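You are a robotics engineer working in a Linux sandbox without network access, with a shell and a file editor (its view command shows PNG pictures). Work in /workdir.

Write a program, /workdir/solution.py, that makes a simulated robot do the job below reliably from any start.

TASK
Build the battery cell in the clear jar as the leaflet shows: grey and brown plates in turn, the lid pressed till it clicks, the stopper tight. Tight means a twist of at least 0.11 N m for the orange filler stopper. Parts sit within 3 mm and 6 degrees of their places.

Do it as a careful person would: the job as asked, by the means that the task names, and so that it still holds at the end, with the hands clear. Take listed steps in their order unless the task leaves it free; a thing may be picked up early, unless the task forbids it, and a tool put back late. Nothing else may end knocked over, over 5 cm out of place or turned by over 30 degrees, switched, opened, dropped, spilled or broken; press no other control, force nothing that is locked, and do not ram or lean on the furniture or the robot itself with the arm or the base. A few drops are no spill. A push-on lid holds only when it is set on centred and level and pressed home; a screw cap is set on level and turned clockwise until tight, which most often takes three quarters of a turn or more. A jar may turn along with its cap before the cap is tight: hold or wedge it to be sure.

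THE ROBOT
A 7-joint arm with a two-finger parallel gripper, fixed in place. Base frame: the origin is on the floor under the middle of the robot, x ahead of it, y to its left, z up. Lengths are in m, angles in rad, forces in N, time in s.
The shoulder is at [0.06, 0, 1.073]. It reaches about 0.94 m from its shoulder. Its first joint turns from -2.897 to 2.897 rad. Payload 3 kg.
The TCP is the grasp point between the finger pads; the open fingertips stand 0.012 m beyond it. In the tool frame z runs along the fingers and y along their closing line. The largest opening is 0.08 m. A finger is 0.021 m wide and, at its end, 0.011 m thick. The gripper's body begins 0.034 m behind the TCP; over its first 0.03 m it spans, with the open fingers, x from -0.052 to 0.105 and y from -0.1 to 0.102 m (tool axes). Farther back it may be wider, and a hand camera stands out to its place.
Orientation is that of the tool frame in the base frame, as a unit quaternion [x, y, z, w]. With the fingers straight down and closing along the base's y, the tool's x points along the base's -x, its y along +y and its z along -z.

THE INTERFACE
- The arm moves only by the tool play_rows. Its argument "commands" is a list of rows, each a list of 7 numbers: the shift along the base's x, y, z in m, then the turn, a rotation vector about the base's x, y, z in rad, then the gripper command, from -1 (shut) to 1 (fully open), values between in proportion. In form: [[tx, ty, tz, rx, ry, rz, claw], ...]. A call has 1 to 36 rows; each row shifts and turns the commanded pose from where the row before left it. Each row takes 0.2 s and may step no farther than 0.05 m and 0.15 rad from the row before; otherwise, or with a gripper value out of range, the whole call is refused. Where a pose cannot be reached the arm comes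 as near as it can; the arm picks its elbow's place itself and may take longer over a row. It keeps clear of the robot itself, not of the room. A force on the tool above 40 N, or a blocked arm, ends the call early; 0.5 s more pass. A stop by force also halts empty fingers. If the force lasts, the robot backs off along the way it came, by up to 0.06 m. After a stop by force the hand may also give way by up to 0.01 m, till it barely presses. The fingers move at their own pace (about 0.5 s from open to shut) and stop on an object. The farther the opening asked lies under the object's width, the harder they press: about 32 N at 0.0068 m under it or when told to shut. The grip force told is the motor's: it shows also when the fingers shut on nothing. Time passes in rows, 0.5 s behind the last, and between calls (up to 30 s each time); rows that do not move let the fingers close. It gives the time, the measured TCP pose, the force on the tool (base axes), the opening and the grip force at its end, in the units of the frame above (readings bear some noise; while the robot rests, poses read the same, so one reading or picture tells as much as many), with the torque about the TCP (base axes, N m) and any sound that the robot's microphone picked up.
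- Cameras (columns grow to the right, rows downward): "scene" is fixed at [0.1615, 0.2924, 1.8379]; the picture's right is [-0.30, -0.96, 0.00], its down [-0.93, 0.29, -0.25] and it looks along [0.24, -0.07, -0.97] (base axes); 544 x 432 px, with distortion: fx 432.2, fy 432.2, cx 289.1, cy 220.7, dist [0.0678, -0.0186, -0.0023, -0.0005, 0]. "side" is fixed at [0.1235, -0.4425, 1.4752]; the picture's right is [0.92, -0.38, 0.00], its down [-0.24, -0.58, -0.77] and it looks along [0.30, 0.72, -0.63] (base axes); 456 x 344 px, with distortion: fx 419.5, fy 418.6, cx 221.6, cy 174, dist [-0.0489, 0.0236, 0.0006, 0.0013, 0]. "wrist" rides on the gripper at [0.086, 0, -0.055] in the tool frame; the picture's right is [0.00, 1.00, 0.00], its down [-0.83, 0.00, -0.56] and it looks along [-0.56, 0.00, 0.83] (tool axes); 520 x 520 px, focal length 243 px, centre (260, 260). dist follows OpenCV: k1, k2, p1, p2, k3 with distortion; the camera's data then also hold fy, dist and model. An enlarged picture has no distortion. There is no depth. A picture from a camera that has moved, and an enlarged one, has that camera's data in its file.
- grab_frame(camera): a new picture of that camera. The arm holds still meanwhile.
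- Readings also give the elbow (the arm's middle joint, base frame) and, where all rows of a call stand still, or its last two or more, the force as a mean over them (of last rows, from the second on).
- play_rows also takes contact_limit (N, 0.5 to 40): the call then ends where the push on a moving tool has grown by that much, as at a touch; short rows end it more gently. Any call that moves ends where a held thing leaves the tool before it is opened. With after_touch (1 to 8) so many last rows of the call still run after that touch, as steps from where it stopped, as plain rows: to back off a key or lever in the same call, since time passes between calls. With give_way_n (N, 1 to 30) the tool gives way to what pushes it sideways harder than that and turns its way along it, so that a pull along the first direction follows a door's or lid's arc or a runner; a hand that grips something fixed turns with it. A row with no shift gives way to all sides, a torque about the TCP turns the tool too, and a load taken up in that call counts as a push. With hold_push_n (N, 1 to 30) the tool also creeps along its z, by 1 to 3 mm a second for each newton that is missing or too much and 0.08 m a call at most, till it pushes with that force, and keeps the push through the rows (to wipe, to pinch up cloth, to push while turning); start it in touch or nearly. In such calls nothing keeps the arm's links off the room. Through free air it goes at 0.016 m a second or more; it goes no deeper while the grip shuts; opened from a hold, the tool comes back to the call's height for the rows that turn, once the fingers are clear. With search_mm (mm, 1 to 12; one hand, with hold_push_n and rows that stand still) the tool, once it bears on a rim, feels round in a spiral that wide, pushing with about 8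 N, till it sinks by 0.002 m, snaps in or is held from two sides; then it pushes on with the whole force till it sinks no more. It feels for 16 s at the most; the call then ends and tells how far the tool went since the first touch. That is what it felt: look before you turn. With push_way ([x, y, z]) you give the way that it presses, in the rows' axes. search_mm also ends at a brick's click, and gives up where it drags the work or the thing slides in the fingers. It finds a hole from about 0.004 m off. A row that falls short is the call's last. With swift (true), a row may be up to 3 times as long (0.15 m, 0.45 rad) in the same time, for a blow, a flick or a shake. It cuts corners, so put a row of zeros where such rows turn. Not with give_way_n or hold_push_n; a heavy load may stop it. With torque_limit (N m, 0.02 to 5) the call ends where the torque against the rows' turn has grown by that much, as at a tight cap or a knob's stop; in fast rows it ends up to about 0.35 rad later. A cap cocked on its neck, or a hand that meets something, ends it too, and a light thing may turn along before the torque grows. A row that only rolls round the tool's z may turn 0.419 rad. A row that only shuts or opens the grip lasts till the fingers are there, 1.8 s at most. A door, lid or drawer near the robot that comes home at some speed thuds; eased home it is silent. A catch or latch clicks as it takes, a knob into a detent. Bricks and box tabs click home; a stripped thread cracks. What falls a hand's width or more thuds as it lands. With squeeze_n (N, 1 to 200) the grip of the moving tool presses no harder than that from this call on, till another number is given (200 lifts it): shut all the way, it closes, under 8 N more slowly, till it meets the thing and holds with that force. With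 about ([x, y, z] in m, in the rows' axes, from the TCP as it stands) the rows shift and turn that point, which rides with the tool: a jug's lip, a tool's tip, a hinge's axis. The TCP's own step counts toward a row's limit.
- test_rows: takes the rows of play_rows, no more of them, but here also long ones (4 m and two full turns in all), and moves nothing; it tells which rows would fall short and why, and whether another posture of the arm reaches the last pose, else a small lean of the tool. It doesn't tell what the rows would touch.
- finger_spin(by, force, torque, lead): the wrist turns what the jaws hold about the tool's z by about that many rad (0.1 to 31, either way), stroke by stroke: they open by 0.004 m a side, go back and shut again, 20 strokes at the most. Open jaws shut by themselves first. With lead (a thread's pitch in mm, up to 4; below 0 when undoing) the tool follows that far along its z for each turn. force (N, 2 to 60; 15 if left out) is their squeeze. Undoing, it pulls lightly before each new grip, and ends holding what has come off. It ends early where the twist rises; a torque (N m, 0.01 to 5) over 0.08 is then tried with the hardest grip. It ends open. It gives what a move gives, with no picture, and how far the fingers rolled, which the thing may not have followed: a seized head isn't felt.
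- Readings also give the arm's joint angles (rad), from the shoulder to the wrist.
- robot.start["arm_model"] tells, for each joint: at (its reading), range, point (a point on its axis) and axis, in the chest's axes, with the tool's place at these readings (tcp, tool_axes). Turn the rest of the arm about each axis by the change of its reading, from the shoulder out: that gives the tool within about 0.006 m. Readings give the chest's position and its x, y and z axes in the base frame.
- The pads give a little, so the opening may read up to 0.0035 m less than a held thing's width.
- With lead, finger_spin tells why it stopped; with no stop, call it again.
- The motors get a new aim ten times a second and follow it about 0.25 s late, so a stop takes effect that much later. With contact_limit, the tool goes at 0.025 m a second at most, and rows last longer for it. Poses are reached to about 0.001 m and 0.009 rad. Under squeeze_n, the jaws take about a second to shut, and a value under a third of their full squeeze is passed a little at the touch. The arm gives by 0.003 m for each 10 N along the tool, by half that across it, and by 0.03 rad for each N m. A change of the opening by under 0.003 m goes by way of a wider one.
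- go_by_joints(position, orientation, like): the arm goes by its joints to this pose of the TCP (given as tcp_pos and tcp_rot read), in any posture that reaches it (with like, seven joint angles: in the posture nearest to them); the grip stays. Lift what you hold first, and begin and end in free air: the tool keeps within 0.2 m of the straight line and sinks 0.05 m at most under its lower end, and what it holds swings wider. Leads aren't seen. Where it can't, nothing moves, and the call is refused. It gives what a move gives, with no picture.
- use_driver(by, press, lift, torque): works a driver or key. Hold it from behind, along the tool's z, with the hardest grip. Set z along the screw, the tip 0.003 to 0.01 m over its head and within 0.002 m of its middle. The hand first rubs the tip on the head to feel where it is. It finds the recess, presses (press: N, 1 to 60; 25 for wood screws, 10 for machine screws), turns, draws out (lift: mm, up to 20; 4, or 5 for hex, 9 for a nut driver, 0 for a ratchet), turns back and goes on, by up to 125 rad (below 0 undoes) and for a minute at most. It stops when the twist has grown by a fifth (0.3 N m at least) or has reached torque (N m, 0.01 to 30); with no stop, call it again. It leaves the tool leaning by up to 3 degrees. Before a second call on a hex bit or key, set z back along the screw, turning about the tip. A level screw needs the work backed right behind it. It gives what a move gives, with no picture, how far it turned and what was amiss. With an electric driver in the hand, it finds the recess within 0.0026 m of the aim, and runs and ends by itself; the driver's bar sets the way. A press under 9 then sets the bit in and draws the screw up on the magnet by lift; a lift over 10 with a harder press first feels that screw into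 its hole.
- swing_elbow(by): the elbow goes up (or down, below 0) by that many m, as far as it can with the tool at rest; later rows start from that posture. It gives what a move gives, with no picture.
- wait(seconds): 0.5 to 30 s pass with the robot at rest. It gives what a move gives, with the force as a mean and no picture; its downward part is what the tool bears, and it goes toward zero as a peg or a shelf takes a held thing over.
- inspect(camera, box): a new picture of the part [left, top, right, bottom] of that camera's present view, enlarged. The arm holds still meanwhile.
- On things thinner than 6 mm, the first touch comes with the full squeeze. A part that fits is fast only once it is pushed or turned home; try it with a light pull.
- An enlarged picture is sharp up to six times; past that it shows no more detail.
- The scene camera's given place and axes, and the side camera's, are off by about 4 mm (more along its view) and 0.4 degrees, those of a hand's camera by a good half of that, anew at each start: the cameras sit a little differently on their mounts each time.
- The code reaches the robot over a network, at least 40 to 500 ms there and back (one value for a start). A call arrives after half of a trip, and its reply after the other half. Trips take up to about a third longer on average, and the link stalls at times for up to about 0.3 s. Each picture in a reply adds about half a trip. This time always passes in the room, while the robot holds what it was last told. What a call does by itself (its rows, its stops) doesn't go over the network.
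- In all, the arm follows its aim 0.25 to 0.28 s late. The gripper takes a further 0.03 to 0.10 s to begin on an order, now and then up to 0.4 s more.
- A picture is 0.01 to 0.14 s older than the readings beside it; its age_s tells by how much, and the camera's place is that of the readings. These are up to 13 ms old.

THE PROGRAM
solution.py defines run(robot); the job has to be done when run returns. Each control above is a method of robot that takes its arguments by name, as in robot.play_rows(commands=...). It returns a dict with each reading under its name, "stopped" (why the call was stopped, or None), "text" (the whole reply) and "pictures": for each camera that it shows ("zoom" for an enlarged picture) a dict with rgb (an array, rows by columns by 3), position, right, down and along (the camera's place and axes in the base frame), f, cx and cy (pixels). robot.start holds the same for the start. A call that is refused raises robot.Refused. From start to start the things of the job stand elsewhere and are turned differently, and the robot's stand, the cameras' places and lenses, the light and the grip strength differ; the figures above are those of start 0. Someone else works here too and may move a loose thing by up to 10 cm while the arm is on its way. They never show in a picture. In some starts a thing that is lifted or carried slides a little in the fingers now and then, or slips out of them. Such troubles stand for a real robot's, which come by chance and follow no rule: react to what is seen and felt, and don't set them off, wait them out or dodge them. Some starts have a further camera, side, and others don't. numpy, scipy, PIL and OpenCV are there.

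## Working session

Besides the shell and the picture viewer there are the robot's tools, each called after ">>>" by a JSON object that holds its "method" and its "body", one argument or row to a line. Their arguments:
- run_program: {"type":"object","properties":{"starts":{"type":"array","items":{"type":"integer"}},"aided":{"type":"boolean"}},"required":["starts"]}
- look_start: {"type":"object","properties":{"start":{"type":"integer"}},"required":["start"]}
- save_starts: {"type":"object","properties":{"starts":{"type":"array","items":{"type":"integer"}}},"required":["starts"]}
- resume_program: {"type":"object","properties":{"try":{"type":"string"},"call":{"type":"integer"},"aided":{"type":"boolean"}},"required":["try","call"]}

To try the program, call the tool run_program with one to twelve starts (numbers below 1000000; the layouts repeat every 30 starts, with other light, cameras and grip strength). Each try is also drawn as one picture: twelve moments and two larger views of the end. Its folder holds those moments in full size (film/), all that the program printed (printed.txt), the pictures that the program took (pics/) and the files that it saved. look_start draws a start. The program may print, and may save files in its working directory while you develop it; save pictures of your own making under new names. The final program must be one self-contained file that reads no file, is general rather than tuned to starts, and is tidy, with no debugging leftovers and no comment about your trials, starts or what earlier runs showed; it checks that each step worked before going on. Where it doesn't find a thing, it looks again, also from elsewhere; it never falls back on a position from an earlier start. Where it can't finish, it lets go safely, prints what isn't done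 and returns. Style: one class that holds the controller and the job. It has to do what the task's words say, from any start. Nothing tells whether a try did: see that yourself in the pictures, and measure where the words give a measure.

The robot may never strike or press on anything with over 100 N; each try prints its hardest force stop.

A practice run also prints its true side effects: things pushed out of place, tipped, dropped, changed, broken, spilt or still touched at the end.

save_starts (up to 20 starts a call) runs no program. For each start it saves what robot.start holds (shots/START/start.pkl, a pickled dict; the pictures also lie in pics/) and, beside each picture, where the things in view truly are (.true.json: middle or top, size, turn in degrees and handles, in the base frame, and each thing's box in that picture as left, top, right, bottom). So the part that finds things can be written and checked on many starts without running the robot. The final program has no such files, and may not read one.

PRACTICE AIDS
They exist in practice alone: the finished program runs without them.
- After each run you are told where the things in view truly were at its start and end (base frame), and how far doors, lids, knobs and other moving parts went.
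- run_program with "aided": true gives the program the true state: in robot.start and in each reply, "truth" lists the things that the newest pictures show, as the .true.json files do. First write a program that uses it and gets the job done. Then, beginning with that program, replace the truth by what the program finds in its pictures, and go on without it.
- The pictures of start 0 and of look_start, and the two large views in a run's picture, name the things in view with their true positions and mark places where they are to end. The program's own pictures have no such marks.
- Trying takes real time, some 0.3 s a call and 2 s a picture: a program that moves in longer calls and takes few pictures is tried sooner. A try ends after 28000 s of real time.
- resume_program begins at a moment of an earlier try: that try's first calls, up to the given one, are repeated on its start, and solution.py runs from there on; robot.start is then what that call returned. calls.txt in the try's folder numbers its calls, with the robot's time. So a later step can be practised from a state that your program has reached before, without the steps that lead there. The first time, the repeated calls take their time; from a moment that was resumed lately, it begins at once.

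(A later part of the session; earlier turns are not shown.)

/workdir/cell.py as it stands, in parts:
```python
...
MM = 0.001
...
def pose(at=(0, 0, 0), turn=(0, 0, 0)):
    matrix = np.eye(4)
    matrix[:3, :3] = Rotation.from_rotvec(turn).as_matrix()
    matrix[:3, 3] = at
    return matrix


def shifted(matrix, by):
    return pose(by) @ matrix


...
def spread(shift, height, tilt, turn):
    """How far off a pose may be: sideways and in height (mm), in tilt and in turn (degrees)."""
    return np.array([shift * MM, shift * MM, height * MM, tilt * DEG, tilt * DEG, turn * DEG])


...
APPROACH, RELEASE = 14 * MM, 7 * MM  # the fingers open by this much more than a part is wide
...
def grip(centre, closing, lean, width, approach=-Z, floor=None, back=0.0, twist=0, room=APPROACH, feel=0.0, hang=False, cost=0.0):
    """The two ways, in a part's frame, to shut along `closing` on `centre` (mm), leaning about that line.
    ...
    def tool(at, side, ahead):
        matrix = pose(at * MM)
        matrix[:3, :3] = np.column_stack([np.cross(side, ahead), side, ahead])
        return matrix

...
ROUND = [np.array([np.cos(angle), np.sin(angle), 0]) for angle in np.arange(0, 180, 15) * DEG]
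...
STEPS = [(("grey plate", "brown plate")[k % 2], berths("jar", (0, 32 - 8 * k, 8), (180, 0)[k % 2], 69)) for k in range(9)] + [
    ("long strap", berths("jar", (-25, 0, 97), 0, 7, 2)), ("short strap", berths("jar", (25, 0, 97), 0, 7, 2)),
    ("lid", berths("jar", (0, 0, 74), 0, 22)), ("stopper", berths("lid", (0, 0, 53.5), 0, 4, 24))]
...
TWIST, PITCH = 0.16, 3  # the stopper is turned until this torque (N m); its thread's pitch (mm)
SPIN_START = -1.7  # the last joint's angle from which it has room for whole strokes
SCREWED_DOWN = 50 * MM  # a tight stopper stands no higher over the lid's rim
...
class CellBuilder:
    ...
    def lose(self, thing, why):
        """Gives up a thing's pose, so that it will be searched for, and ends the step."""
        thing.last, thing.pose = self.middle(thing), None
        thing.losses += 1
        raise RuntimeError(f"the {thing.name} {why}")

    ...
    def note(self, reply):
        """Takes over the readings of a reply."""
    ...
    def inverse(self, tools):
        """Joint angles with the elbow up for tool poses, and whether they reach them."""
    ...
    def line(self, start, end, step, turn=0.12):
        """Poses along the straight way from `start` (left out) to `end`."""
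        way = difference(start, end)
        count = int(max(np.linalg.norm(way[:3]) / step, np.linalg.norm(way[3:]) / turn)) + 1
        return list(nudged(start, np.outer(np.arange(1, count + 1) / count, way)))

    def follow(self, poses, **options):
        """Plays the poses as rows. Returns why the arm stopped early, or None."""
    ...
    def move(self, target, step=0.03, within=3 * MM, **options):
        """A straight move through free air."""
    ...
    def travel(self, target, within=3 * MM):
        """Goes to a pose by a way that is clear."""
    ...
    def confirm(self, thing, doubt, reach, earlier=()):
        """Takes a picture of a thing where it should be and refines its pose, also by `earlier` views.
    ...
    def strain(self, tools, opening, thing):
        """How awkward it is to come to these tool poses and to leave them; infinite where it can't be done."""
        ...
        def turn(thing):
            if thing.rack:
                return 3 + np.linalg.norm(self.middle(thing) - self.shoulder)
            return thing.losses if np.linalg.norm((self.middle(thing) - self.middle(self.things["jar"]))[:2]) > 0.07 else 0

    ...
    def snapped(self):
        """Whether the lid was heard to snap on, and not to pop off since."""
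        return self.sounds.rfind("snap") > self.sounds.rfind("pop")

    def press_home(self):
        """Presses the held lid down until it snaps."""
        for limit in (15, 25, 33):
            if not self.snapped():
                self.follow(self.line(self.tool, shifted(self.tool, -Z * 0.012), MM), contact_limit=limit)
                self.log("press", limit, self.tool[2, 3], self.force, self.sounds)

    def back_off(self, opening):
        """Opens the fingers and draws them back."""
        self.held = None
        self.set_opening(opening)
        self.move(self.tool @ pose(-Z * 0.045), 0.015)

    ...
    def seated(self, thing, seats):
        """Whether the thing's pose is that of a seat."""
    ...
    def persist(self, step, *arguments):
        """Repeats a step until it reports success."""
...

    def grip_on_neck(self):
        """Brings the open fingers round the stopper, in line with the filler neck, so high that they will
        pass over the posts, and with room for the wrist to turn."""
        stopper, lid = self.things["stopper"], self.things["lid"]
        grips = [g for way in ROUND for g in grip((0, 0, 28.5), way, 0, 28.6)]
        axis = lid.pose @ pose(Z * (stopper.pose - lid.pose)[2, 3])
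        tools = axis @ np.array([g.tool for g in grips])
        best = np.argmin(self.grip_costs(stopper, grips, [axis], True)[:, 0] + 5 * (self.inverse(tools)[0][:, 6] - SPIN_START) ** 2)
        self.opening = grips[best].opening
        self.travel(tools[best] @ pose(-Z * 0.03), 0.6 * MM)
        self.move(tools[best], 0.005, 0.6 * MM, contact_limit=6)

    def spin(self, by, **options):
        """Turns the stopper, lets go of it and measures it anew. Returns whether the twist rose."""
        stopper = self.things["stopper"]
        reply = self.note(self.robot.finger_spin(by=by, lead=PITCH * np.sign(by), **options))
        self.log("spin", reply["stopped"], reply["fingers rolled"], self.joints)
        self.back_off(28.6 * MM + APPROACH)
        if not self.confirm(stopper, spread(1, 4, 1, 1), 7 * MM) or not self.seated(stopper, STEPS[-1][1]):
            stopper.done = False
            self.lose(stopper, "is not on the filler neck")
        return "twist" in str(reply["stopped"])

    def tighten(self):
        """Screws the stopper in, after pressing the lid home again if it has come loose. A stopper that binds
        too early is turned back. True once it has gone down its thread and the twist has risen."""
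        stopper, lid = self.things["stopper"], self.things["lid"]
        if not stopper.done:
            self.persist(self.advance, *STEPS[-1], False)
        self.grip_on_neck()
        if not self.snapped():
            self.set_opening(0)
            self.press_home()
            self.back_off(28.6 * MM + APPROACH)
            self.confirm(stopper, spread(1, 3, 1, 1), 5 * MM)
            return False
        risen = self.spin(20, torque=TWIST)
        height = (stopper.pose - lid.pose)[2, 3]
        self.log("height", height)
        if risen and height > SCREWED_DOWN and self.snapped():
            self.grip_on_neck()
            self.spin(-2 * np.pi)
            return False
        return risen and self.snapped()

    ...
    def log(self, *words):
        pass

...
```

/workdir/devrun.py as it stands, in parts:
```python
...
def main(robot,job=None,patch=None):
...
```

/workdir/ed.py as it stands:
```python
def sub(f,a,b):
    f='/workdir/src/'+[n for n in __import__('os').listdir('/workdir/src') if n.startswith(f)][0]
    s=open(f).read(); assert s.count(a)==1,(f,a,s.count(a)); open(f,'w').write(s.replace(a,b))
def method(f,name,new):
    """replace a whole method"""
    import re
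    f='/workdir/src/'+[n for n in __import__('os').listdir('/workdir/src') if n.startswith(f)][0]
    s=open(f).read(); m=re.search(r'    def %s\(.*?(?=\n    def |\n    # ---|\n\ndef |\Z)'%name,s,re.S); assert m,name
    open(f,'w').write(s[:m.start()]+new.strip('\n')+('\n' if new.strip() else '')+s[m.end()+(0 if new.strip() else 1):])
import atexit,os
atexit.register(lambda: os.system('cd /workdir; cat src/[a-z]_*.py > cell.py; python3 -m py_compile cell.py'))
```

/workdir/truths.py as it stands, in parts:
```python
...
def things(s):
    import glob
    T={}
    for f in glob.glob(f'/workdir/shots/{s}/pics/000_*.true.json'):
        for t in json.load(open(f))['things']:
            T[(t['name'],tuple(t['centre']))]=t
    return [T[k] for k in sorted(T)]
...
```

```bash
cd /workdir; for s in 31 32; do echo == $s; grep -h "confirm lid\|HEARD\|confirm stopper\|height\|seated [ls][it][do]" runs/023_start$s/log.txt | cut -c1-100 | tail -32; done; ls runs/023_start32 | grep -v "^v"; tail -5 runs/023_start32/calls.txt | cut -c1-200
```

```text
== 31
[75|455] confirm lid 0.58 0.5 [-0.1  2.7  0.2  0.2  0.2  0. ]
[76|458] confirm lid 0.75 0.68 [ 0.5  0.1  0.3  0.  -0.1 -0. ]
[79|483] HEARD snap
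[80|486] confirm lid 0.75 0.84 [ 0.8  1.  -0.  -0.2 -0.3 -0.1]
[80|486] seated lid [ 1.  -0.1 -0.1 -0.   0.   0.2]
[84|528] confirm stopper 0.67 0.9 [ 0.4 -0.6  1.   0.  -0.3 -0.2]
[85|532] confirm stopper 0.65 0.9 [ 0.   0.2  0.4  0.7  0.5 -0.4]
[88|550] confirm stopper 0.71 0.92 [ 0.9 -1.9 -2.5 -0.   0.  -0.2]
[88|550] seated stopper [ 0.6 -1.2  0.  -0.1  0.  -0.1]
[89|614] confirm stopper 0.8 0.95 [-0.8  0.9 -5.9 -0.8  0.7  0.2]
[89|614] seated stopper [-0.1 -0.2 -5.9 -0.9  0.7  0.1]
[90|654] confirm lid 0.79 0.84 [ 0.8 -1.4 -0.2 -0.  -0.  -0.3]
[90|670] HEARD pop
[91|683] confirm lid 0.8 0.84 [ 0.4  0.7  1.4 -0.  -0.   0.3]
[91|695] HEARD snap
[92|698] confirm lid 0.82 0.88 [-0.1 -0.  -1.1 -0.1  0.1  0.1]
[93|736] confirm lid 0.71 0.76 [ 1.   0.4 -0.2  0.1 -0.3 -0.3]
[93|752] HEARD pop
[94|757] confirm lid 0.75 0.8 [-1.  -0.4  1.3 -0.1  0.2 -0.2]
[94|771] HEARD snap
[95|774] confirm lid 0.78 0.83 [ 0.2  0.1 -1.1 -0.1  0.   0.1]
== 32
[79|509] confirm lid 0.81 0.85 [ 1.8  0.8 -0.2 -0.2 -0.2  0. ]
[80|514] confirm lid 0.85 0.89 [ 0.  -0.1  0.1  0.1  0.1 -0. ]
[84|540] HEARD snap
[85|543] confirm lid 0.65 0.65 [ 0.1 -0.9 -0.4 -0.2  0.4 -0. ]
[85|543] seated lid [ 0.2  0.3  0.3  0.1  0.2 -0.1]
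[89|588] confirm stopper 0.65 0.88 [-0.1  0.   0.4 -0.3  1.3  1.3]
[90|592] confirm stopper 0.65 0.88 [-0.6  0.1  0.5  0.1 -0.2  0.1]
[93|612] confirm stopper 0.81 0.96 [-0.6 -0.2 -0.5 -0.7 -0.3 -0.4]
[93|612] seated stopper [ 0.7 -0.4 -0.3 -0.7  0.  -0.5]
[94|631] confirm stopper 0.8 0.95 [-0.1  0.1 -0.2  0.  -0.5 -0.1]
[94|631] seated stopper [ 0.4 -0.3 -0.5 -0.6 -0.5 -0.7]
[95|692] confirm stopper 0.81 0.96 [-1.1  0.4 -5.7  0.2  1.7 -0.2]
[95|692] seated stopper [-0.2  0.  -6.2 -0.4  1.2 -0.8]
[95|704] HEARD pop
[96|708] confirm lid 0.75 0.68 [ 0.3 -0.9  1.4 -0.3 -0.5 -0.4]
[96|720] HEARD snap
[97|724] confirm lid 0.72 0.76 [-0.2  0.5 -1.7  0.   0.5  0.1]
[97|738] HEARD pop
[98|752] confirm lid 0.76 0.77 [ 0.1  0.5  1.1  0.  -0.1  0. ]
[98|766] HEARD snap
[99|769] confirm lid 0.76 0.79 [-0.  -0.4 -0.9  0.1  0.1  0.1]
[100|805] confirm lid 0.74 0.77 [ 0.9 -0.8 -0.1  0.1 -0.2  0.1]
[100|820] HEARD pop
[101|826] confirm lid 0.74 0.76 [-0.5  0.7  1.1 -0.2  0.   0.2]
[101|838] HEARD snap
[102|841] confirm lid 0.75 0.79 [-0.1  0.3 -0.1  0.1  0.2  0. ]
calls.txt
film
film.png
log.txt
pics
printed.txt
solution.py
393 834.9 s play_rows
394 838.3 s play_rows
395 839.6 s wait
396 841.4 s play_rows
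397 841.6 s inspect
```

```bash
cd /workdir; cat > /tmp/t.py <<'EOF'
from ed import *
method('f','press_home','''    def press_home(self):
        """Presses down on the lid until it snaps."""
        for limit in (15, 25, 30):
            if not self.snapped():
                self.follow(self.line(self.tool, shifted(self.tool, -Z * 0.012), MM), contact_limit=limit)
                self.log("press", limit, self.tool[2, 3], self.force, self.sounds)
''')
method('f','grip_on_neck','''    def straddle(self, height, ways):
        """Brings the open fingers down round the stopper, to a height in the lid's frame, closing along that of the
        `ways` which leaves the wrist room to turn."""
        tools = self.things["lid"].pose @ np.array([g.tool for way in ways for g in grip((0, 0, height / MM), way, 0, 0)])
        self.opening = STOPPER_WIDTH + APPROACH
        costs = self.strain(tools, self.opening, self.things["stopper"]) + 5 * (self.inverse(tools)[0][:, 6] - SPIN_START) ** 2
        self.travel(tools[costs.argmin()] @ pose(-Z * 0.035), 0.6 * MM)
        self.move(tools[costs.argmin()], 0.005, 0.6 * MM, contact_limit=6)

    def press_lid_again(self):
        """Snaps a lid that has come loose on again, with a finger on either side of the stopper."""
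        self.straddle(58 * MM, [Y])
        self.press_home()
        self.back_off(self.opening)
        self.confirm(self.things["lid"], spread(1, 2, 1, 1), 4 * MM)
        if not self.snapped():
            raise RuntimeError("the lid does not snap on")

    def stopper_height(self):
        return (self.things["stopper"].pose - self.things["lid"].pose)[2, 3]
''')
method('f','spin','''    def spin(self, by, **options):
        """Turns the stopper, holding it so high that the fingers pass over the posts, and measures it anew.
        Returns whether the twist rose."""
        stopper = self.things["stopper"]
        self.straddle(self.stopper_height() + 28.5 * MM, ROUND)
        reply = self.note(self.robot.finger_spin(by=by, lead=PITCH * np.sign(by), **options))
        self.log("spin", reply["stopped"], reply["fingers rolled"], self.joints)
        self.back_off(self.opening)
        if not self.confirm(stopper, spread(1, 4, 1, 1), 7 * MM) or not self.seated(stopper, STEPS[-1][1]):
            stopper.done = False
            self.lose(stopper, "is not on the filler neck")
        self.log("height", self.stopper_height())
        return "twist" in str(reply["stopped"])
''')
method('f','tighten','''    def tighten(self):
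        """Screws the stopper in. True once it has gone down its thread and the twist has risen, with the lid on.
        A stopper that binds too early is turned back, and so is one that got tight on a loose lid."""
        if not self.things["stopper"].done:
            self.persist(self.advance, *STEPS[-1], False)
        if not self.snapped():
            self.press_lid_again()
        if not self.spin(20, torque=TWIST):
            return False
        if not self.snapped():
            self.press_lid_again()
            self.spin(-1)
        elif self.stopper_height() > SCREWED_DOWN:
            self.spin(-2 * np.pi)
        else:
            return True
''')
sub('b','SPIN_START = -1.7','STOPPER_WIDTH = 28.6 * MM\nSPIN_START = -1.7')
EOF
python3 - < /tmp/t.py; cat > solution.py <<'EOF'
import sys; sys.path.insert(0,'/workdir')
import devrun
def run(robot): devrun.main(robot)
EOF
grep -n "grip_on_neck\|28\.6" cell.py
```

```text
285:    "stopper": [g for way, lean in product(ROUND, range(-130, 131, 10)) for g in grip((0, 0, 18), way, lean, 28.6, back=3.5)],
302:                for g in grip((0, 0, 18), way, lean, 28.6, back=7, twist=twist, room=room * MM, cost=3)] + [
321:STOPPER_WIDTH = 28.6 * MM
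```

>>> {"method": "run_program", "body": {
  "starts": [34,35,36,38,40,43]
}}

```text
start 34: the program ran to its end; ended at 705 s after 293 calls; force stops 0; side effects: none; picture: runs/024_start34/film.png
truly, at the start (base frame, m): grey negative plate middle [0.44, 0.471, 0.794], turned -91.0 degrees; grey negative plate middle [0.48, 0.47, 0.794], turned -91.0 degrees; grey negative plate middle [0.52, 0.469, 0.794], turned -91.0 degrees; grey negative plate middle [0.559, 0.468, 0.794], turned -91.0 degrees; grey negative plate middle [0.599, 0.467, 0.794], turned -91.0 degrees; long post strap middle [0.71, 0.469, 0.758], turned 74.0 degrees; brown positive plate middle [0.521, -0.019, 0.794], turned -88.0 degrees; brown positive plate middle [0.561, -0.018, 0.794], turned -88.0 degrees; brown positive plate middle [0.601, -0.016, 0.794], turned -88.0 degrees; brown positive plate middle [0.641, -0.015, 0.794], turned -88.0 degrees; short post strap middle [0.367, 0.091, 0.758], turned 15.0 degrees; black cell lid middle [0.702, 0.282, 0.767], turned -127.0 degrees; orange filler stopper middle [0.461, 0.155, 0.754], turned 65.0 degrees; grey plate board middle [0.52, 0.469, 0.753], turned -91.0 degrees; clear cell jar middle [0.51, 0.25, 0.792], turned -90.0 degrees
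truly, at the end (base frame, m): grey negative plate middle [0.542, 0.25, 0.808], turned -91.0 degrees; grey negative plate middle [0.526, 0.25, 0.808], turned -90.0 degrees; grey negative plate middle [0.51, 0.25, 0.808], turned -90.0 degrees; grey negative plate middle [0.494, 0.25, 0.808], turned -91.0 degrees; grey negative plate middle [0.478, 0.251, 0.808], turned -90.0 degrees; long post strap middle [0.511, 0.274, 0.867], turned 89.0 degrees; brown positive plate middle [0.534, 0.25, 0.808], turned -91.0 degrees; brown positive plate middle [0.518, 0.25, 0.808], turned -90.0 degrees; brown positive plate middle [0.502, 0.25, 0.808], turned -90.0 degrees; brown positive plate middle [0.486, 0.25, 0.808], turned -91.0 degrees; short post strap middle [0.51, 0.224, 0.867], turned 89.0 degrees; black cell lid middle [0.51, 0.25, 0.854], turned -90.0 degrees; orange filler stopper middle [0.51, 0.25, 0.887], turned 51.0 degrees; clear cell jar middle [0.51, 0.25, 0.792], turned -91.0 degrees

start 35: the program ran to its end; ended at 803 s after 280 calls; force stops 0; side effects: none; picture: runs/024_start35/film.png
truly, at the start (base frame, m): grey negative plate middle [0.38, 0.384, 0.794], turned -82.0 degrees; grey negative plate middle [0.419, 0.39, 0.794], turned -82.0 degrees; grey negative plate middle [0.459, 0.396, 0.794], turned -82.0 degrees; grey negative plate middle [0.499, 0.401, 0.794], turned -82.0 degrees; grey negative plate middle [0.538, 0.407, 0.794], turned -82.0 degrees; long post strap middle [0.46, 0.53, 0.758], turned 96.0 degrees; brown positive plate middle [0.388, -0.046, 0.794], turned -56.0 degrees; brown positive plate middle [0.421, -0.024, 0.794], turned -56.0 degrees; brown positive plate middle [0.455, -0.002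, 0.794], turned -56.0 degrees; brown positive plate middle [0.488, 0.02, 0.794], turned -56.0 degrees; short post strap middle [0.364, -0.239, 0.758], turned 142.0 degrees; black cell lid middle [0.633, -0.018, 0.767], turned -113.0 degrees; orange filler stopper middle [0.678, 0.219, 0.754], turned 171.0 degrees; grey plate board middle [0.459, 0.396, 0.753], turned -82.0 degrees; clear cell jar middle [0.46, 0.2, 0.792], turned -90.0 degrees
truly, at the end (base frame, m): grey negative plate middle [0.492, 0.2, 0.808], turned -90.0 degrees; grey negative plate middle [0.476, 0.199, 0.808], turned -90.0 degrees; grey negative plate middle [0.46, 0.2, 0.808], turned -90.0 degrees; grey negative plate middle [0.444, 0.2, 0.808], turned -90.0 degrees; grey negative plate middle [0.428, 0.2, 0.808], turned -90.0 degrees; long post strap middle [0.46, 0.225, 0.867], turned 89.0 degrees; brown positive plate middle [0.484, 0.199, 0.808], turned -90.0 degrees; brown positive plate middle [0.468, 0.2, 0.808], turned -90.0 degrees; brown positive plate middle [0.452, 0.2, 0.808], turned -90.0 degrees; brown positive plate middle [0.436, 0.199, 0.808], turned -90.0 degrees; short post strap middle [0.461, 0.175, 0.867], turned -91.0 degrees; black cell lid middle [0.46, 0.2, 0.854], turned -90.0 degrees; orange filler stopper middle [0.46, 0.2, 0.887], turned -145.0 degrees; clear cell jar middle [0.46, 0.2, 0.792], turned -90.0 degrees; vent rest middle [0.605, 0.12, 0.748], turned -90.0 degrees; brown plate board middle [0.438, -0.013, 0.753], turned -56.0 degrees

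start 36: the program ran to its end; ended at 693 s after 277 calls; force stops 0; side effects: none; picture: runs/024_start36/film.png
truly, at the start (base frame, m): grey negative plate middle [-0.016, 0.672, 0.794], turned -58.0 degrees; grey negative plate middle [0.018, 0.693, 0.794], turned -58.0 degrees; grey negative plate middle [0.052, 0.714, 0.794], turned -58.0 degrees; grey negative plate middle [0.086, 0.735, 0.794], turned -58.0 degrees; grey negative plate middle [0.12, 0.757, 0.794], turned -58.0 degrees; long post strap middle [0.133, 0.613, 0.758], turned -66.0 degrees; brown positive plate middle [0.262, 0.351, 0.794], turned -79.0 degrees; brown positive plate middle [0.301, 0.359, 0.794], turned -79.0 degrees; brown positive plate middle [0.34, 0.367, 0.794], turned -79.0 degrees; brown positive plate middle [0.38, 0.374, 0.794], turned -79.0 degrees; short post strap middle [0.562, 0.451, 0.758], turned 143.0 degrees; black cell lid middle [0.286, 0.742, 0.767], turned -137.0 degrees; orange filler stopper middle [0.09, 0.549, 0.754], turned -147.0 degrees; grey plate board middle [0.052, 0.714, 0.753], turned -58.0 degrees
truly, at the end (base frame, m): grey negative plate middle [0.277, 0.56, 0.808], turned -45.0 degrees; grey negative plate middle [0.265, 0.549, 0.808], turned -45.0 degrees; grey negative plate middle [0.254, 0.538, 0.808], turned -45.0 degrees; grey negative plate middle [0.243, 0.526, 0.808], turned -45.0 degrees; grey negative plate middle [0.231, 0.515, 0.808], turned -45.0 degrees; long post strap middle [0.236, 0.555, 0.867], turned -45.0 degrees; brown positive plate middle [0.271, 0.554, 0.808], turned -45.0 degrees; brown positive plate middle [0.26, 0.543, 0.808], turned -45.0 degrees; brown positive plate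 middle [0.248, 0.532, 0.808], turned -45.0 degrees; brown positive plate middle [0.237, 0.52, 0.808], turned -45.0 degrees; short post strap middle [0.271, 0.52, 0.867], turned 135.0 degrees; black cell lid middle [0.254, 0.537, 0.854], turned -46.0 degrees; orange filler stopper middle [0.254, 0.537, 0.887], turned -158.0 degrees; clear cell jar middle [0.254, 0.537, 0.792], turned -45.0 degrees; brown plate board middle [0.321, 0.363, 0.753], turned -79.0 degrees

start 38: the program ran to its end; ended at 670 s after 269 calls; force stops 0; side effects: none; picture: runs/024_start38/film.png
truly, at the start (base frame, m): grey negative plate middle [0.026, 0.557, 0.794], turned -50.0 degrees; grey negative plate middle [0.057, 0.583, 0.794], turned -50.0 degrees; grey negative plate middle [0.088, 0.609, 0.794], turned -50.0 degrees; grey negative plate middle [0.118, 0.634, 0.794], turned -50.0 degrees; grey negative plate middle [0.149, 0.66, 0.794], turned -50.0 degrees; long post strap middle [0.117, 0.451, 0.758], turned -44.0 degrees; brown positive plate middle [0.385, 0.222, 0.794], turned -20.0 degrees; brown positive plate middle [0.399, 0.259, 0.794], turned -20.0 degrees; brown positive plate middle [0.413, 0.297, 0.794], turned -20.0 degrees; brown positive plate middle [0.427, 0.334, 0.794], turned -20.0 degrees; short post strap middle [0.58, 0.222, 0.758], turned 172.0 degrees; black cell lid middle [0.321, 0.629, 0.767], turned -40.0 degrees; orange filler stopper middle [0.589, 0.36, 0.754], turned -45.0 degrees; clear cell jar middle [0.29, 0.431, 0.792], turned -45.0 degrees; brown plate board middle [0.406, 0.278, 0.753], turned -20.0 degrees; grey plate board middle [0.088, 0.609, 0.753], turned -50.0 degrees
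truly, at the end (base frame, m): grey negative plate middle [0.312, 0.454, 0.808], turned -45.0 degrees; grey negative plate middle [0.301, 0.443, 0.808], turned -45.0 degrees; grey negative plate middle [0.289, 0.432, 0.808], turned -45.0 degrees; grey negative plate middle [0.278, 0.421, 0.808], turned -45.0 degrees; grey negative plate middle [0.266, 0.409, 0.808], turned -45.0 degrees; long post strap middle [0.271, 0.449, 0.867], turned -45.0 degrees; brown positive plate middle [0.306, 0.448, 0.808], turned -45.0 degrees; brown positive plate middle [0.295, 0.437, 0.808], turned -45.0 degrees; brown positive plate middle [0.283, 0.426, 0.808], turned -45.0 degrees; brown positive plate middle [0.273, 0.414, 0.808], turned -45.0 degrees; short post strap middle [0.306, 0.413, 0.867], turned 135.0 degrees; black cell lid middle [0.289, 0.431, 0.854], turned -46.0 degrees; orange filler stopper middle [0.289, 0.431, 0.887], turned 25.0 degrees; clear cell jar middle [0.29, 0.431, 0.792], turned -45.0 degrees; brown plate board middle [0.406, 0.278, 0.753], turned -20.0 degrees

start 40: the program ran to its end; ended at 575 s after 214 calls; force stops 0; side effects: cl plate1 is still touched; cl plate3 is still touched; picture: runs/024_start40/film.png
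truly, at the start (base frame, m): grey negative plate middle [0.1, 0.545, 0.794], turned -31.0 degrees; grey negative plate middle [0.121, 0.579, 0.794], turned -31.0 degrees; grey negative plate middle [0.141, 0.613, 0.794], turned -31.0 degrees; grey negative plate middle [0.162, 0.648, 0.794], turned -31.0 degrees; grey negative plate middle [0.182, 0.682, 0.794], turned -31.0 degrees; long post strap middle [-0.044, 0.736, 0.758], turned -80.0 degrees; brown positive plate middle [0.369, 0.179, 0.794], turned -32.0 degrees; brown positive plate middle [0.39, 0.213, 0.794], turned -32.0 degrees; brown positive plate middle [0.411, 0.247, 0.794], turned -32.0 degrees; brown positive plate middle [0.432, 0.28, 0.794], turned -32.0 degrees; short post strap middle [0.211, 0.326, 0.758], turned -178.0 degrees; black cell lid middle [0.466, 0.409, 0.767], turned 54.0 degrees; orange filler stopper middle [0.291, 0.592, 0.754], turned -80.0 degrees; grey plate board middle [0.141, 0.613, 0.753], turned -31.0 degrees; clear cell jar middle [0.255, 0.467, 0.792], turned -45.0 degrees
truly, at the end (base frame, m): grey negative plate middle [0.277, 0.49, 0.808], turned -45.0 degrees; grey negative plate middle [0.266, 0.478, 0.808], turned -45.0 degrees; grey negative plate middle [0.141, 0.613, 0.794], turned -31.0 degrees; grey negative plate middle [0.162, 0.648, 0.794], turned -31.0 degrees; grey negative plate middle [0.182, 0.682, 0.794], turned -31.0 degrees; long post strap middle [-0.044, 0.736, 0.758], turned -80.0 degrees; brown positive plate middle [0.272, 0.483, 0.89], turned -45.0 degrees; brown positive plate middle [0.26, 0.473, 0.897], turned -45.0 degrees; brown positive plate middle [0.411, 0.247, 0.794], turned -32.0 degrees; brown positive plate middle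 [0.432, 0.28, 0.794], turned -32.0 degrees; short post strap middle [0.211, 0.326, 0.758], turned -178.0 degrees; black cell lid middle [0.466, 0.409, 0.767], turned 54.0 degrees; orange filler stopper middle [0.291, 0.592, 0.754], turned -80.0 degrees; clear cell jar middle [0.254, 0.467, 0.792], turned -45.0 degrees; vent rest middle [0.414, 0.513, 0.748], turned -45.0 degrees; grey plate board middle [0.141, 0.613, 0.753], turned -31.0 degrees

start 43: the program ran to its end; ended at 644 s after 254 calls; force stops 0; side effects: none; picture: runs/024_start43/film.png
truly, at the start (base frame, m): grey negative plate middle [0.397, 0.517, 0.794], turned -87.0 degrees; grey negative plate middle [0.437, 0.519, 0.794], turned -87.0 degrees; grey negative plate middle [0.477, 0.521, 0.794], turned -87.0 degrees; grey negative plate middle [0.517, 0.523, 0.794], turned -87.0 degrees; grey negative plate middle [0.557, 0.525, 0.794], turned -87.0 degrees; long post strap middle [0.518, 0.63, 0.758], turned -66.0 degrees; brown positive plate middle [0.432, 0.026, 0.794], turned -93.0 degrees; brown positive plate middle [0.472, 0.023, 0.794], turned -93.0 degrees; brown positive plate middle [0.512, 0.021, 0.794], turned -93.0 degrees; brown positive plate middle [0.552, 0.019, 0.794], turned -93.0 degrees; short post strap middle [0.407, 0.181, 0.758], turned -149.0 degrees; black cell lid middle [0.666, 0.506, 0.767], turned 180.0 degrees; orange filler stopper middle [0.699, 0.079, 0.754], turned -94.0 degrees; clear cell jar middle [0.51, 0.3, 0.792], turned -90.0 degrees; grey plate board middle [0.477, 0.521, 0.753], turned -87.0 degrees
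truly, at the end (base frame, m): grey negative plate middle [0.542, 0.299, 0.808], turned -90.0 degrees; grey negative plate middle [0.526, 0.299, 0.808], turned -90.0 degrees; grey negative plate middle [0.51, 0.3, 0.808], turned -90.0 degrees; grey negative plate middle [0.494, 0.3, 0.808], turned -90.0 degrees; grey negative plate middle [0.478, 0.3, 0.808], turned -90.0 degrees; long post strap middle [0.511, 0.325, 0.867], turned -91.0 degrees; brown positive plate middle [0.534, 0.3, 0.808], turned -90.0 degrees; brown positive plate middle [0.518, 0.3, 0.808], turned -91.0 degrees; brown positive plate middle [0.502, 0.3, 0.808], turned -90.0 degrees; brown positive plate middle [0.486, 0.299, 0.808], turned -91.0 degrees; short post strap middle [0.51, 0.274, 0.867], turned -91.0 degrees; black cell lid middle [0.51, 0.3, 0.854], turned -91.0 degrees; orange filler stopper middle [0.51, 0.3, 0.887], turned -47.0 degrees; clear cell jar middle [0.51, 0.3, 0.792], turned -90.0 degrees; brown plate board middle [0.492, 0.022, 0.753], turned -93.0 degrees
```

```bash
cd /workdir; ./sm 024 110 16; grep -n "" runs/024_start40/log.txt | grep -v "cand\|find" | sed -n '8,90p' | cut -c1-150
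```

```text
== 024_start34
the short strap is not where it was.;[87|568] HEARD snap;[96|699] spin rose 11.886 [ 0.3  0.2  0.2  2.3 -0.   0.6  0.5];[97|702] height 0.0478;The cell is built.;real 947 cpu 211;
== 024_start35
the long strap is not where it was.;[87|656] HEARD snap;[96|795] spin rose 11.903 [ 0.2  0.   0.2  2.6 -0.   0.6  0.5];[97|798] height 0.0474;The cell is built.;real 998 cpu 214;
== 024_start36
[76|505] HEARD snap;[85|606] STOPPED it has come off its thread and is still held;[85|606] spin it has come off its thread and is still held 1.466 [ 1.2  0.3 -0.   2.1  0.   0.7 -0.2];[86|608] height 0.0525;[86|631] STOPPED it has come off its thread and is still held;[86|631] spin it has come off its thread and is still held 4.014 [ 1.9  0.4 -0.7  2.1  0.4  0.8  2.1];[87|634] height 0.0504;[87|684] spin rose 6.301 [ 1.6  0.3 -0.4  2.1  0.2  0.7  1. ];[88|687] height 0.0472;The cell is built.;real 839 cpu 143;
== 024_start38
[73|496] HEARD snap;[82|628] STOPPED it has come off its thread and is still held;[82|628] spin it has come off its thread and is still held 9.896 [ 0.4  0.1  0.6  2.4 -0.1  0.6 -1. ];[83|631] height 0.0486;[83|661] spin rose 2.339 [ 0.6  0.1  0.5  2.4 -0.1  0.6  0.2];[84|664] height 0.047;The cell is built.;real 858 cpu 145;
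== 024_start40
[34|251] STOPPED stopped in row 5: the held thing left the tool; the commanded pose is now the measured one;2 the brown plate 2 slipped out of the fingers.;it found no way there; nothing moved.;the brown plate 2 does not go into its place.;12 there is nowhere to put the brown plate 2.;Giving up, as there is nowhere to put the brown plate 2. Not done: the brown plate, the grey plate, the brown ;16 there is nowhere to put the brown plate 2.;The hand could not be cleared, as there is nowhere to put the brown plate 2.;real 896 cpu 255;
== 024_start43
[73|467] HEARD snap;[82|606] STOPPED it has come off its thread and is still held;[82|606] spin it has come off its thread and is still held 11.694 [ 0.3  0.2  0.2  2.3 -0.1  0.7  0.6];[83|608] height 0.0475;[83|635] spin rose 0.035 [ 0.2  0.3  0.4  2.2 -0.2  0.7 -1.3];[84|638] height 0.0473;The cell is built.;real 790 cpu 139;
74:[19|152] confirm grey plate 5 0.82 0.99 [-0.  -0.3  0.5 -0.2  0.2 -0.1]
75:[19|156] grip grey plate 5 0.0136 [ 0.2 -0.6  0.4 -0.1 -0.1 -0.3]
76:[20|158] held grey plate 5 [0.87, 0.82] 0.97 [ 0.5 -0.2  0.5 -0.1  0.3  0.1]
77:[20|158] plan grey plate 5 1.5 (0.0136, array([-0., -0., -1.]), 'jar')
78:[21|162] held grey plate 5 [0.86, 0.81] 0.96 [ 0.1  0.2 -0.2 -0.1  0.  -0. ]
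79:[21|170] lower grey plate 5 6 -1.0 [ 0.9 -0.4  0. ] 
80:[22|173] confirm grey plate 5 0.65 0.97 [ 0.6  0.1  0.6 -0.4 -0.   0. ]
81:[22|173] seated grey plate 5 [-0.4  0.8 -0.4 -0.3  0.4 -0.1]
82:[22|173] hemmed 0.6135 False
83:[22|173] plan brown plate 1 1.71 (0.014, array([ 0.,  0., -1.]), 'jar')
84:[23|178] confirm brown plate 1 0.94 0.98 [-0.1  0.4 -0.4  0.1  0.1  0.1]
85:[24|182] confirm brown plate 1 0.94 0.99 [ 0.   0.   0.1 -0.1  0.1  0. ]
86:[24|187] grip brown plate 1 0.0139 [ 0.8 -0.3 -0.1  0.1 -0.1  0.2]
87:[25|189] held brown plate 1 [1.0, 0.95] 1.0 [ 0.2  0.4 -0.1 -0.3  0.2 -0. ]
88:[25|189] plan brown plate 1 1.79 (0.0139, array([ 0.,  0., -1.]), 'jar')
89:[26|194] held brown plate 1 [0.98, 0.93] 1.0 [-0.1 -0.1  0.1  0.1 -0.   0. ]
90:[26|203] lower brown plate 1 6 -0.8 [ 0.1 -0.2  0.6] 
91:[27|206] confirm brown plate 1 0.92 0.94 [ 0.6  0.3  0.2 -0.1 -0.2  0.1]
92:[27|206] seated brown plate 1 [ 0.   0.7 -0.6 -0.   0.1  0.2]
93:[27|206] hemmed 0.623 False
94:[27|206] plan grey plate 4 1.85 (0.014, array([ 0.,  0., -1.]), 'jar')
95:[28|210] confirm grey plate 4 0.88 0.99 [ 0.5  0.2 -0.6 -0.2 -0.   0. ]
96:[29|213] confirm grey plate 4 0.85 0.99 [-0.1 -0.2  0.1 -0.2  0.1 -0.2]
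97:[29|217] grip grey plate 4 0.0136 [-0.3  0.1 -0.3 -0.1  0.4 -0.3]
98:[30|219] held grey plate 4 [0.88, 0.82] 0.98 [ 0.  -0.2 -0.4 -0.1  0.   0. ]
99:[30|219] plan grey plate 4 2.0 (0.0136, array([ 0.,  0., -1.]), 'jar')
100:[31|223] held grey plate 4 [0.79, 0.74] 0.97 [ 0.1  0.1 -0.1  0.  -0.1 -0. ]
101:[31|231] lower grey plate 4 6 -0.8 [0.6 0.3 0.8] 
102:[32|235] confirm grey plate 4 0.8 0.97 [-0.5 -0.4  0.2 -0.5  0.  -0.2]
103:[32|235] seated grey plate 4 [ 0.2 -1.  -0.7 -0.7  0.3 -0.3]
104:[32|235] hemmed 0.6183 False
105:[32|235] plan brown plate 2 1.7 (0.014, array([ 0.,  0., -1.]), 'jar')
106:[33|240] confirm brown plate 2 0.95 0.99 [-0.1  0.2 -0.3  0.1  0.   0.1]
107:[34|244] confirm brown plate 2 0.95 0.99 [-0.   0.4  0.2  0.   0.1 -0. ]
108:[34|249] grip brown plate 2 0.0136 [-0.1 -0.3 -0.4 -0.   0.2 -0.1]
109:[34|251] STOPPED stopped in row 5: the held thing left the tool; the commanded pose is now the measured one
110:Trying again, as the brown plate 2 slipped out of the fingers.
134:[40|296] plan brown plate 2 3.55 (0.014, array([ 0.,  0., -1.]), 'jar')
135:[41|311] confirm brown plate 2 0.91 0.99 [ 0.   0.2 -0.7 -0.  -0.   0.1]
136:[42|314] confirm brown plate 2 0.92 0.99 [ 0.3 -0.1  0.4 -0.3 -0.1 -0.1]
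137:[42|320] grip brown plate 2 0.0137 [ 1.  -0.2 -0.   0.3 -0.2  0. ]
138:Trying again, as the brown plate 2 slipped out of the fingers.
171:[48|365] plan brown plate 2 14.49 (0.014, array([ 0. , -0.9, -0.5]), 'jar')
172:[49|387] confirm brown plate 2 0.92 0.99 [ 0.   1.   0.2  0.2 -0.3  0.2]
173:[50|390] confirm brown plate 2 0.85 0.94 [-0.1 -0.2  0.4 -0.  -0.1 -0. ]
174:[50|395] grip brown plate 2 0.0136 [-0.6  0.4  0.9  0.1 -0.1 -0.1]
175:[51|396] held brown plate 2 [0.82, 0.78] 0.95 [-0.3 -0.6  0.1  0.   0.1  0.1]
176:[51|396] plan brown plate 2 9.93 (0.0136, array([ 0. , -0.9, -0.5]), 'jar')
177:Trying again, as it found no way there; nothing moved.
178:[52|405] held brown plate 2 [0.66, 0.62] 0.77 [-0.1 -0.1 -0.  -0.  -0.2  0. ]
179:[52|405] plan brown plate 2 9.97 (0.0136, array([-0. , -0.9, -0.5]), 'jar')
180:[53|421] held brown plate 2 [0.46, 0.42] 0.84 [ 1.1  0.  -0.1  0.   0.  -2. ]
181:[53|425] lower brown plate 2 6 68.1 [ 0.2 -0.7 -0.5] 
182:[54|425] held brown plate 2 [0.98, 0.4] 0.81 [ 3.4  0.1 -0.3  0.2  2.7  1.3]
183:[55|427] held brown plate 2 [0.95, 0.92] 0.89 [ 0.5  0.1 -0.1  0.1  0.4  0.2]
184:[55|434] lower brown plate 2 6 9.8 [ 0.3 -1.1  0.6] 
185:[56|434] held brown plate 2 [0.99, 0.94] 0.94 [-0.  -0.2  0.2  0.   0.   0.2]
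186:[56|436] lower brown plate 2 12 9.1 [0.3 0.4 1.3] 
187:[57|436] held brown plate 2 [0.98, 0.93] 0.93 [ 0.  -0.1  0.1 -0.   0.  -0.1]
188:[57|438] lower brown plate 2 16 8.5 [-1.5 -0.4  1.8] 
189:[58|438] held brown plate 2 [0.98, 0.92] 0.96 [ 0.3  0.  -0.  -0.   0.1 -0.2]
190:[59|442] held brown plate 2 [0.97, 0.92] 0.93 [ 0.2 -0.   0.   0.   0.1 -0. ]
191:[59|449] lower brown plate 2 6 8.4 [-0.6 -1.2  0.7] 
192:[60|449] held brown plate 2 [0.89, 0.84] 0.94 [ 0.4  0.   0.  -0.   0.2 -0.2]
193:[60|451] lower brown plate 2 12 8.0 [-0.1 -0.8  0. ] 
194:[61|451] held brown plate 2 [0.96, 0.9] 0.95 [ 0.2 -0.   0.   0.   0.1 -0. ]
195:[61|454] lower brown plate 2 16 7.0 [ 0.1  0.5 -0.4] 
196:[62|454] held brown plate 2 [0.95, 0.91] 0.94 [ 0.1 -0.   0.1  0.   0.  -0.1]
197:[63|457] held brown plate 2 [0.97, 0.92] 0.94 [-0.  -0.   0.1  0.   0.   0.3]
198:[63|464] lower brown plate 2 6 7.0 [-0.5  0.2  0.6] 
199:[64|464] held brown plate 2 [0.85, 0.85] 0.94 [ 0.3  0.  -0.   0.   0.1 -0.4]
200:[64|467] lower brown plate 2 12 6.6 [0.  0.2 0.7] 
201:[65|467] held brown plate 2 [0.91, 0.86] 0.93 [ 0.  -0.   0.   0.   0.   0.2]
202:[65|469] lower brown plate 2 16 6.5 [2.4 1.6 0.2] 
203:[66|469] held brown plate 2 [0.97, 0.93] 0.94 [-0.3  0.   0.   0.  -0.2  0.2]
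204:[67|473] held brown plate 2 [0.89, 0.9] 0.87 [-2.2 -0.5 -0.1  0.3 -1.3 -0.5]
205:[67|480] lower brown plate 2 6 7.3 [-0.1 -0.2  0.1] 
206:[68|480] held brown plate 2 [0.97, 0.93] 0.79 [ 0.7  0.  -0.   0.   0.3 -0.1]
207:[68|482] lower brown plate 2 12 6.9 [0.1 0.5 1.2] 
208:[69|482] held brown plate 2 [1.03, 0.98] 0.83 [ 0.   0.  -0.   0.   0.1  0.4]
209:[69|485] lower brown plate 2 16 6.6 [-1.   0.   0.1] 
210:[70|485] held brown plate 2 [0.99, 0.95] 0.83 [ 0.   0.   0.   0.   0.  -0.1]
211:[71|488] held brown plate 2 [0.9, 0.91] 0.81 [-1.  -0.4 -0.5  0.3 -0.5 -0.2]
```

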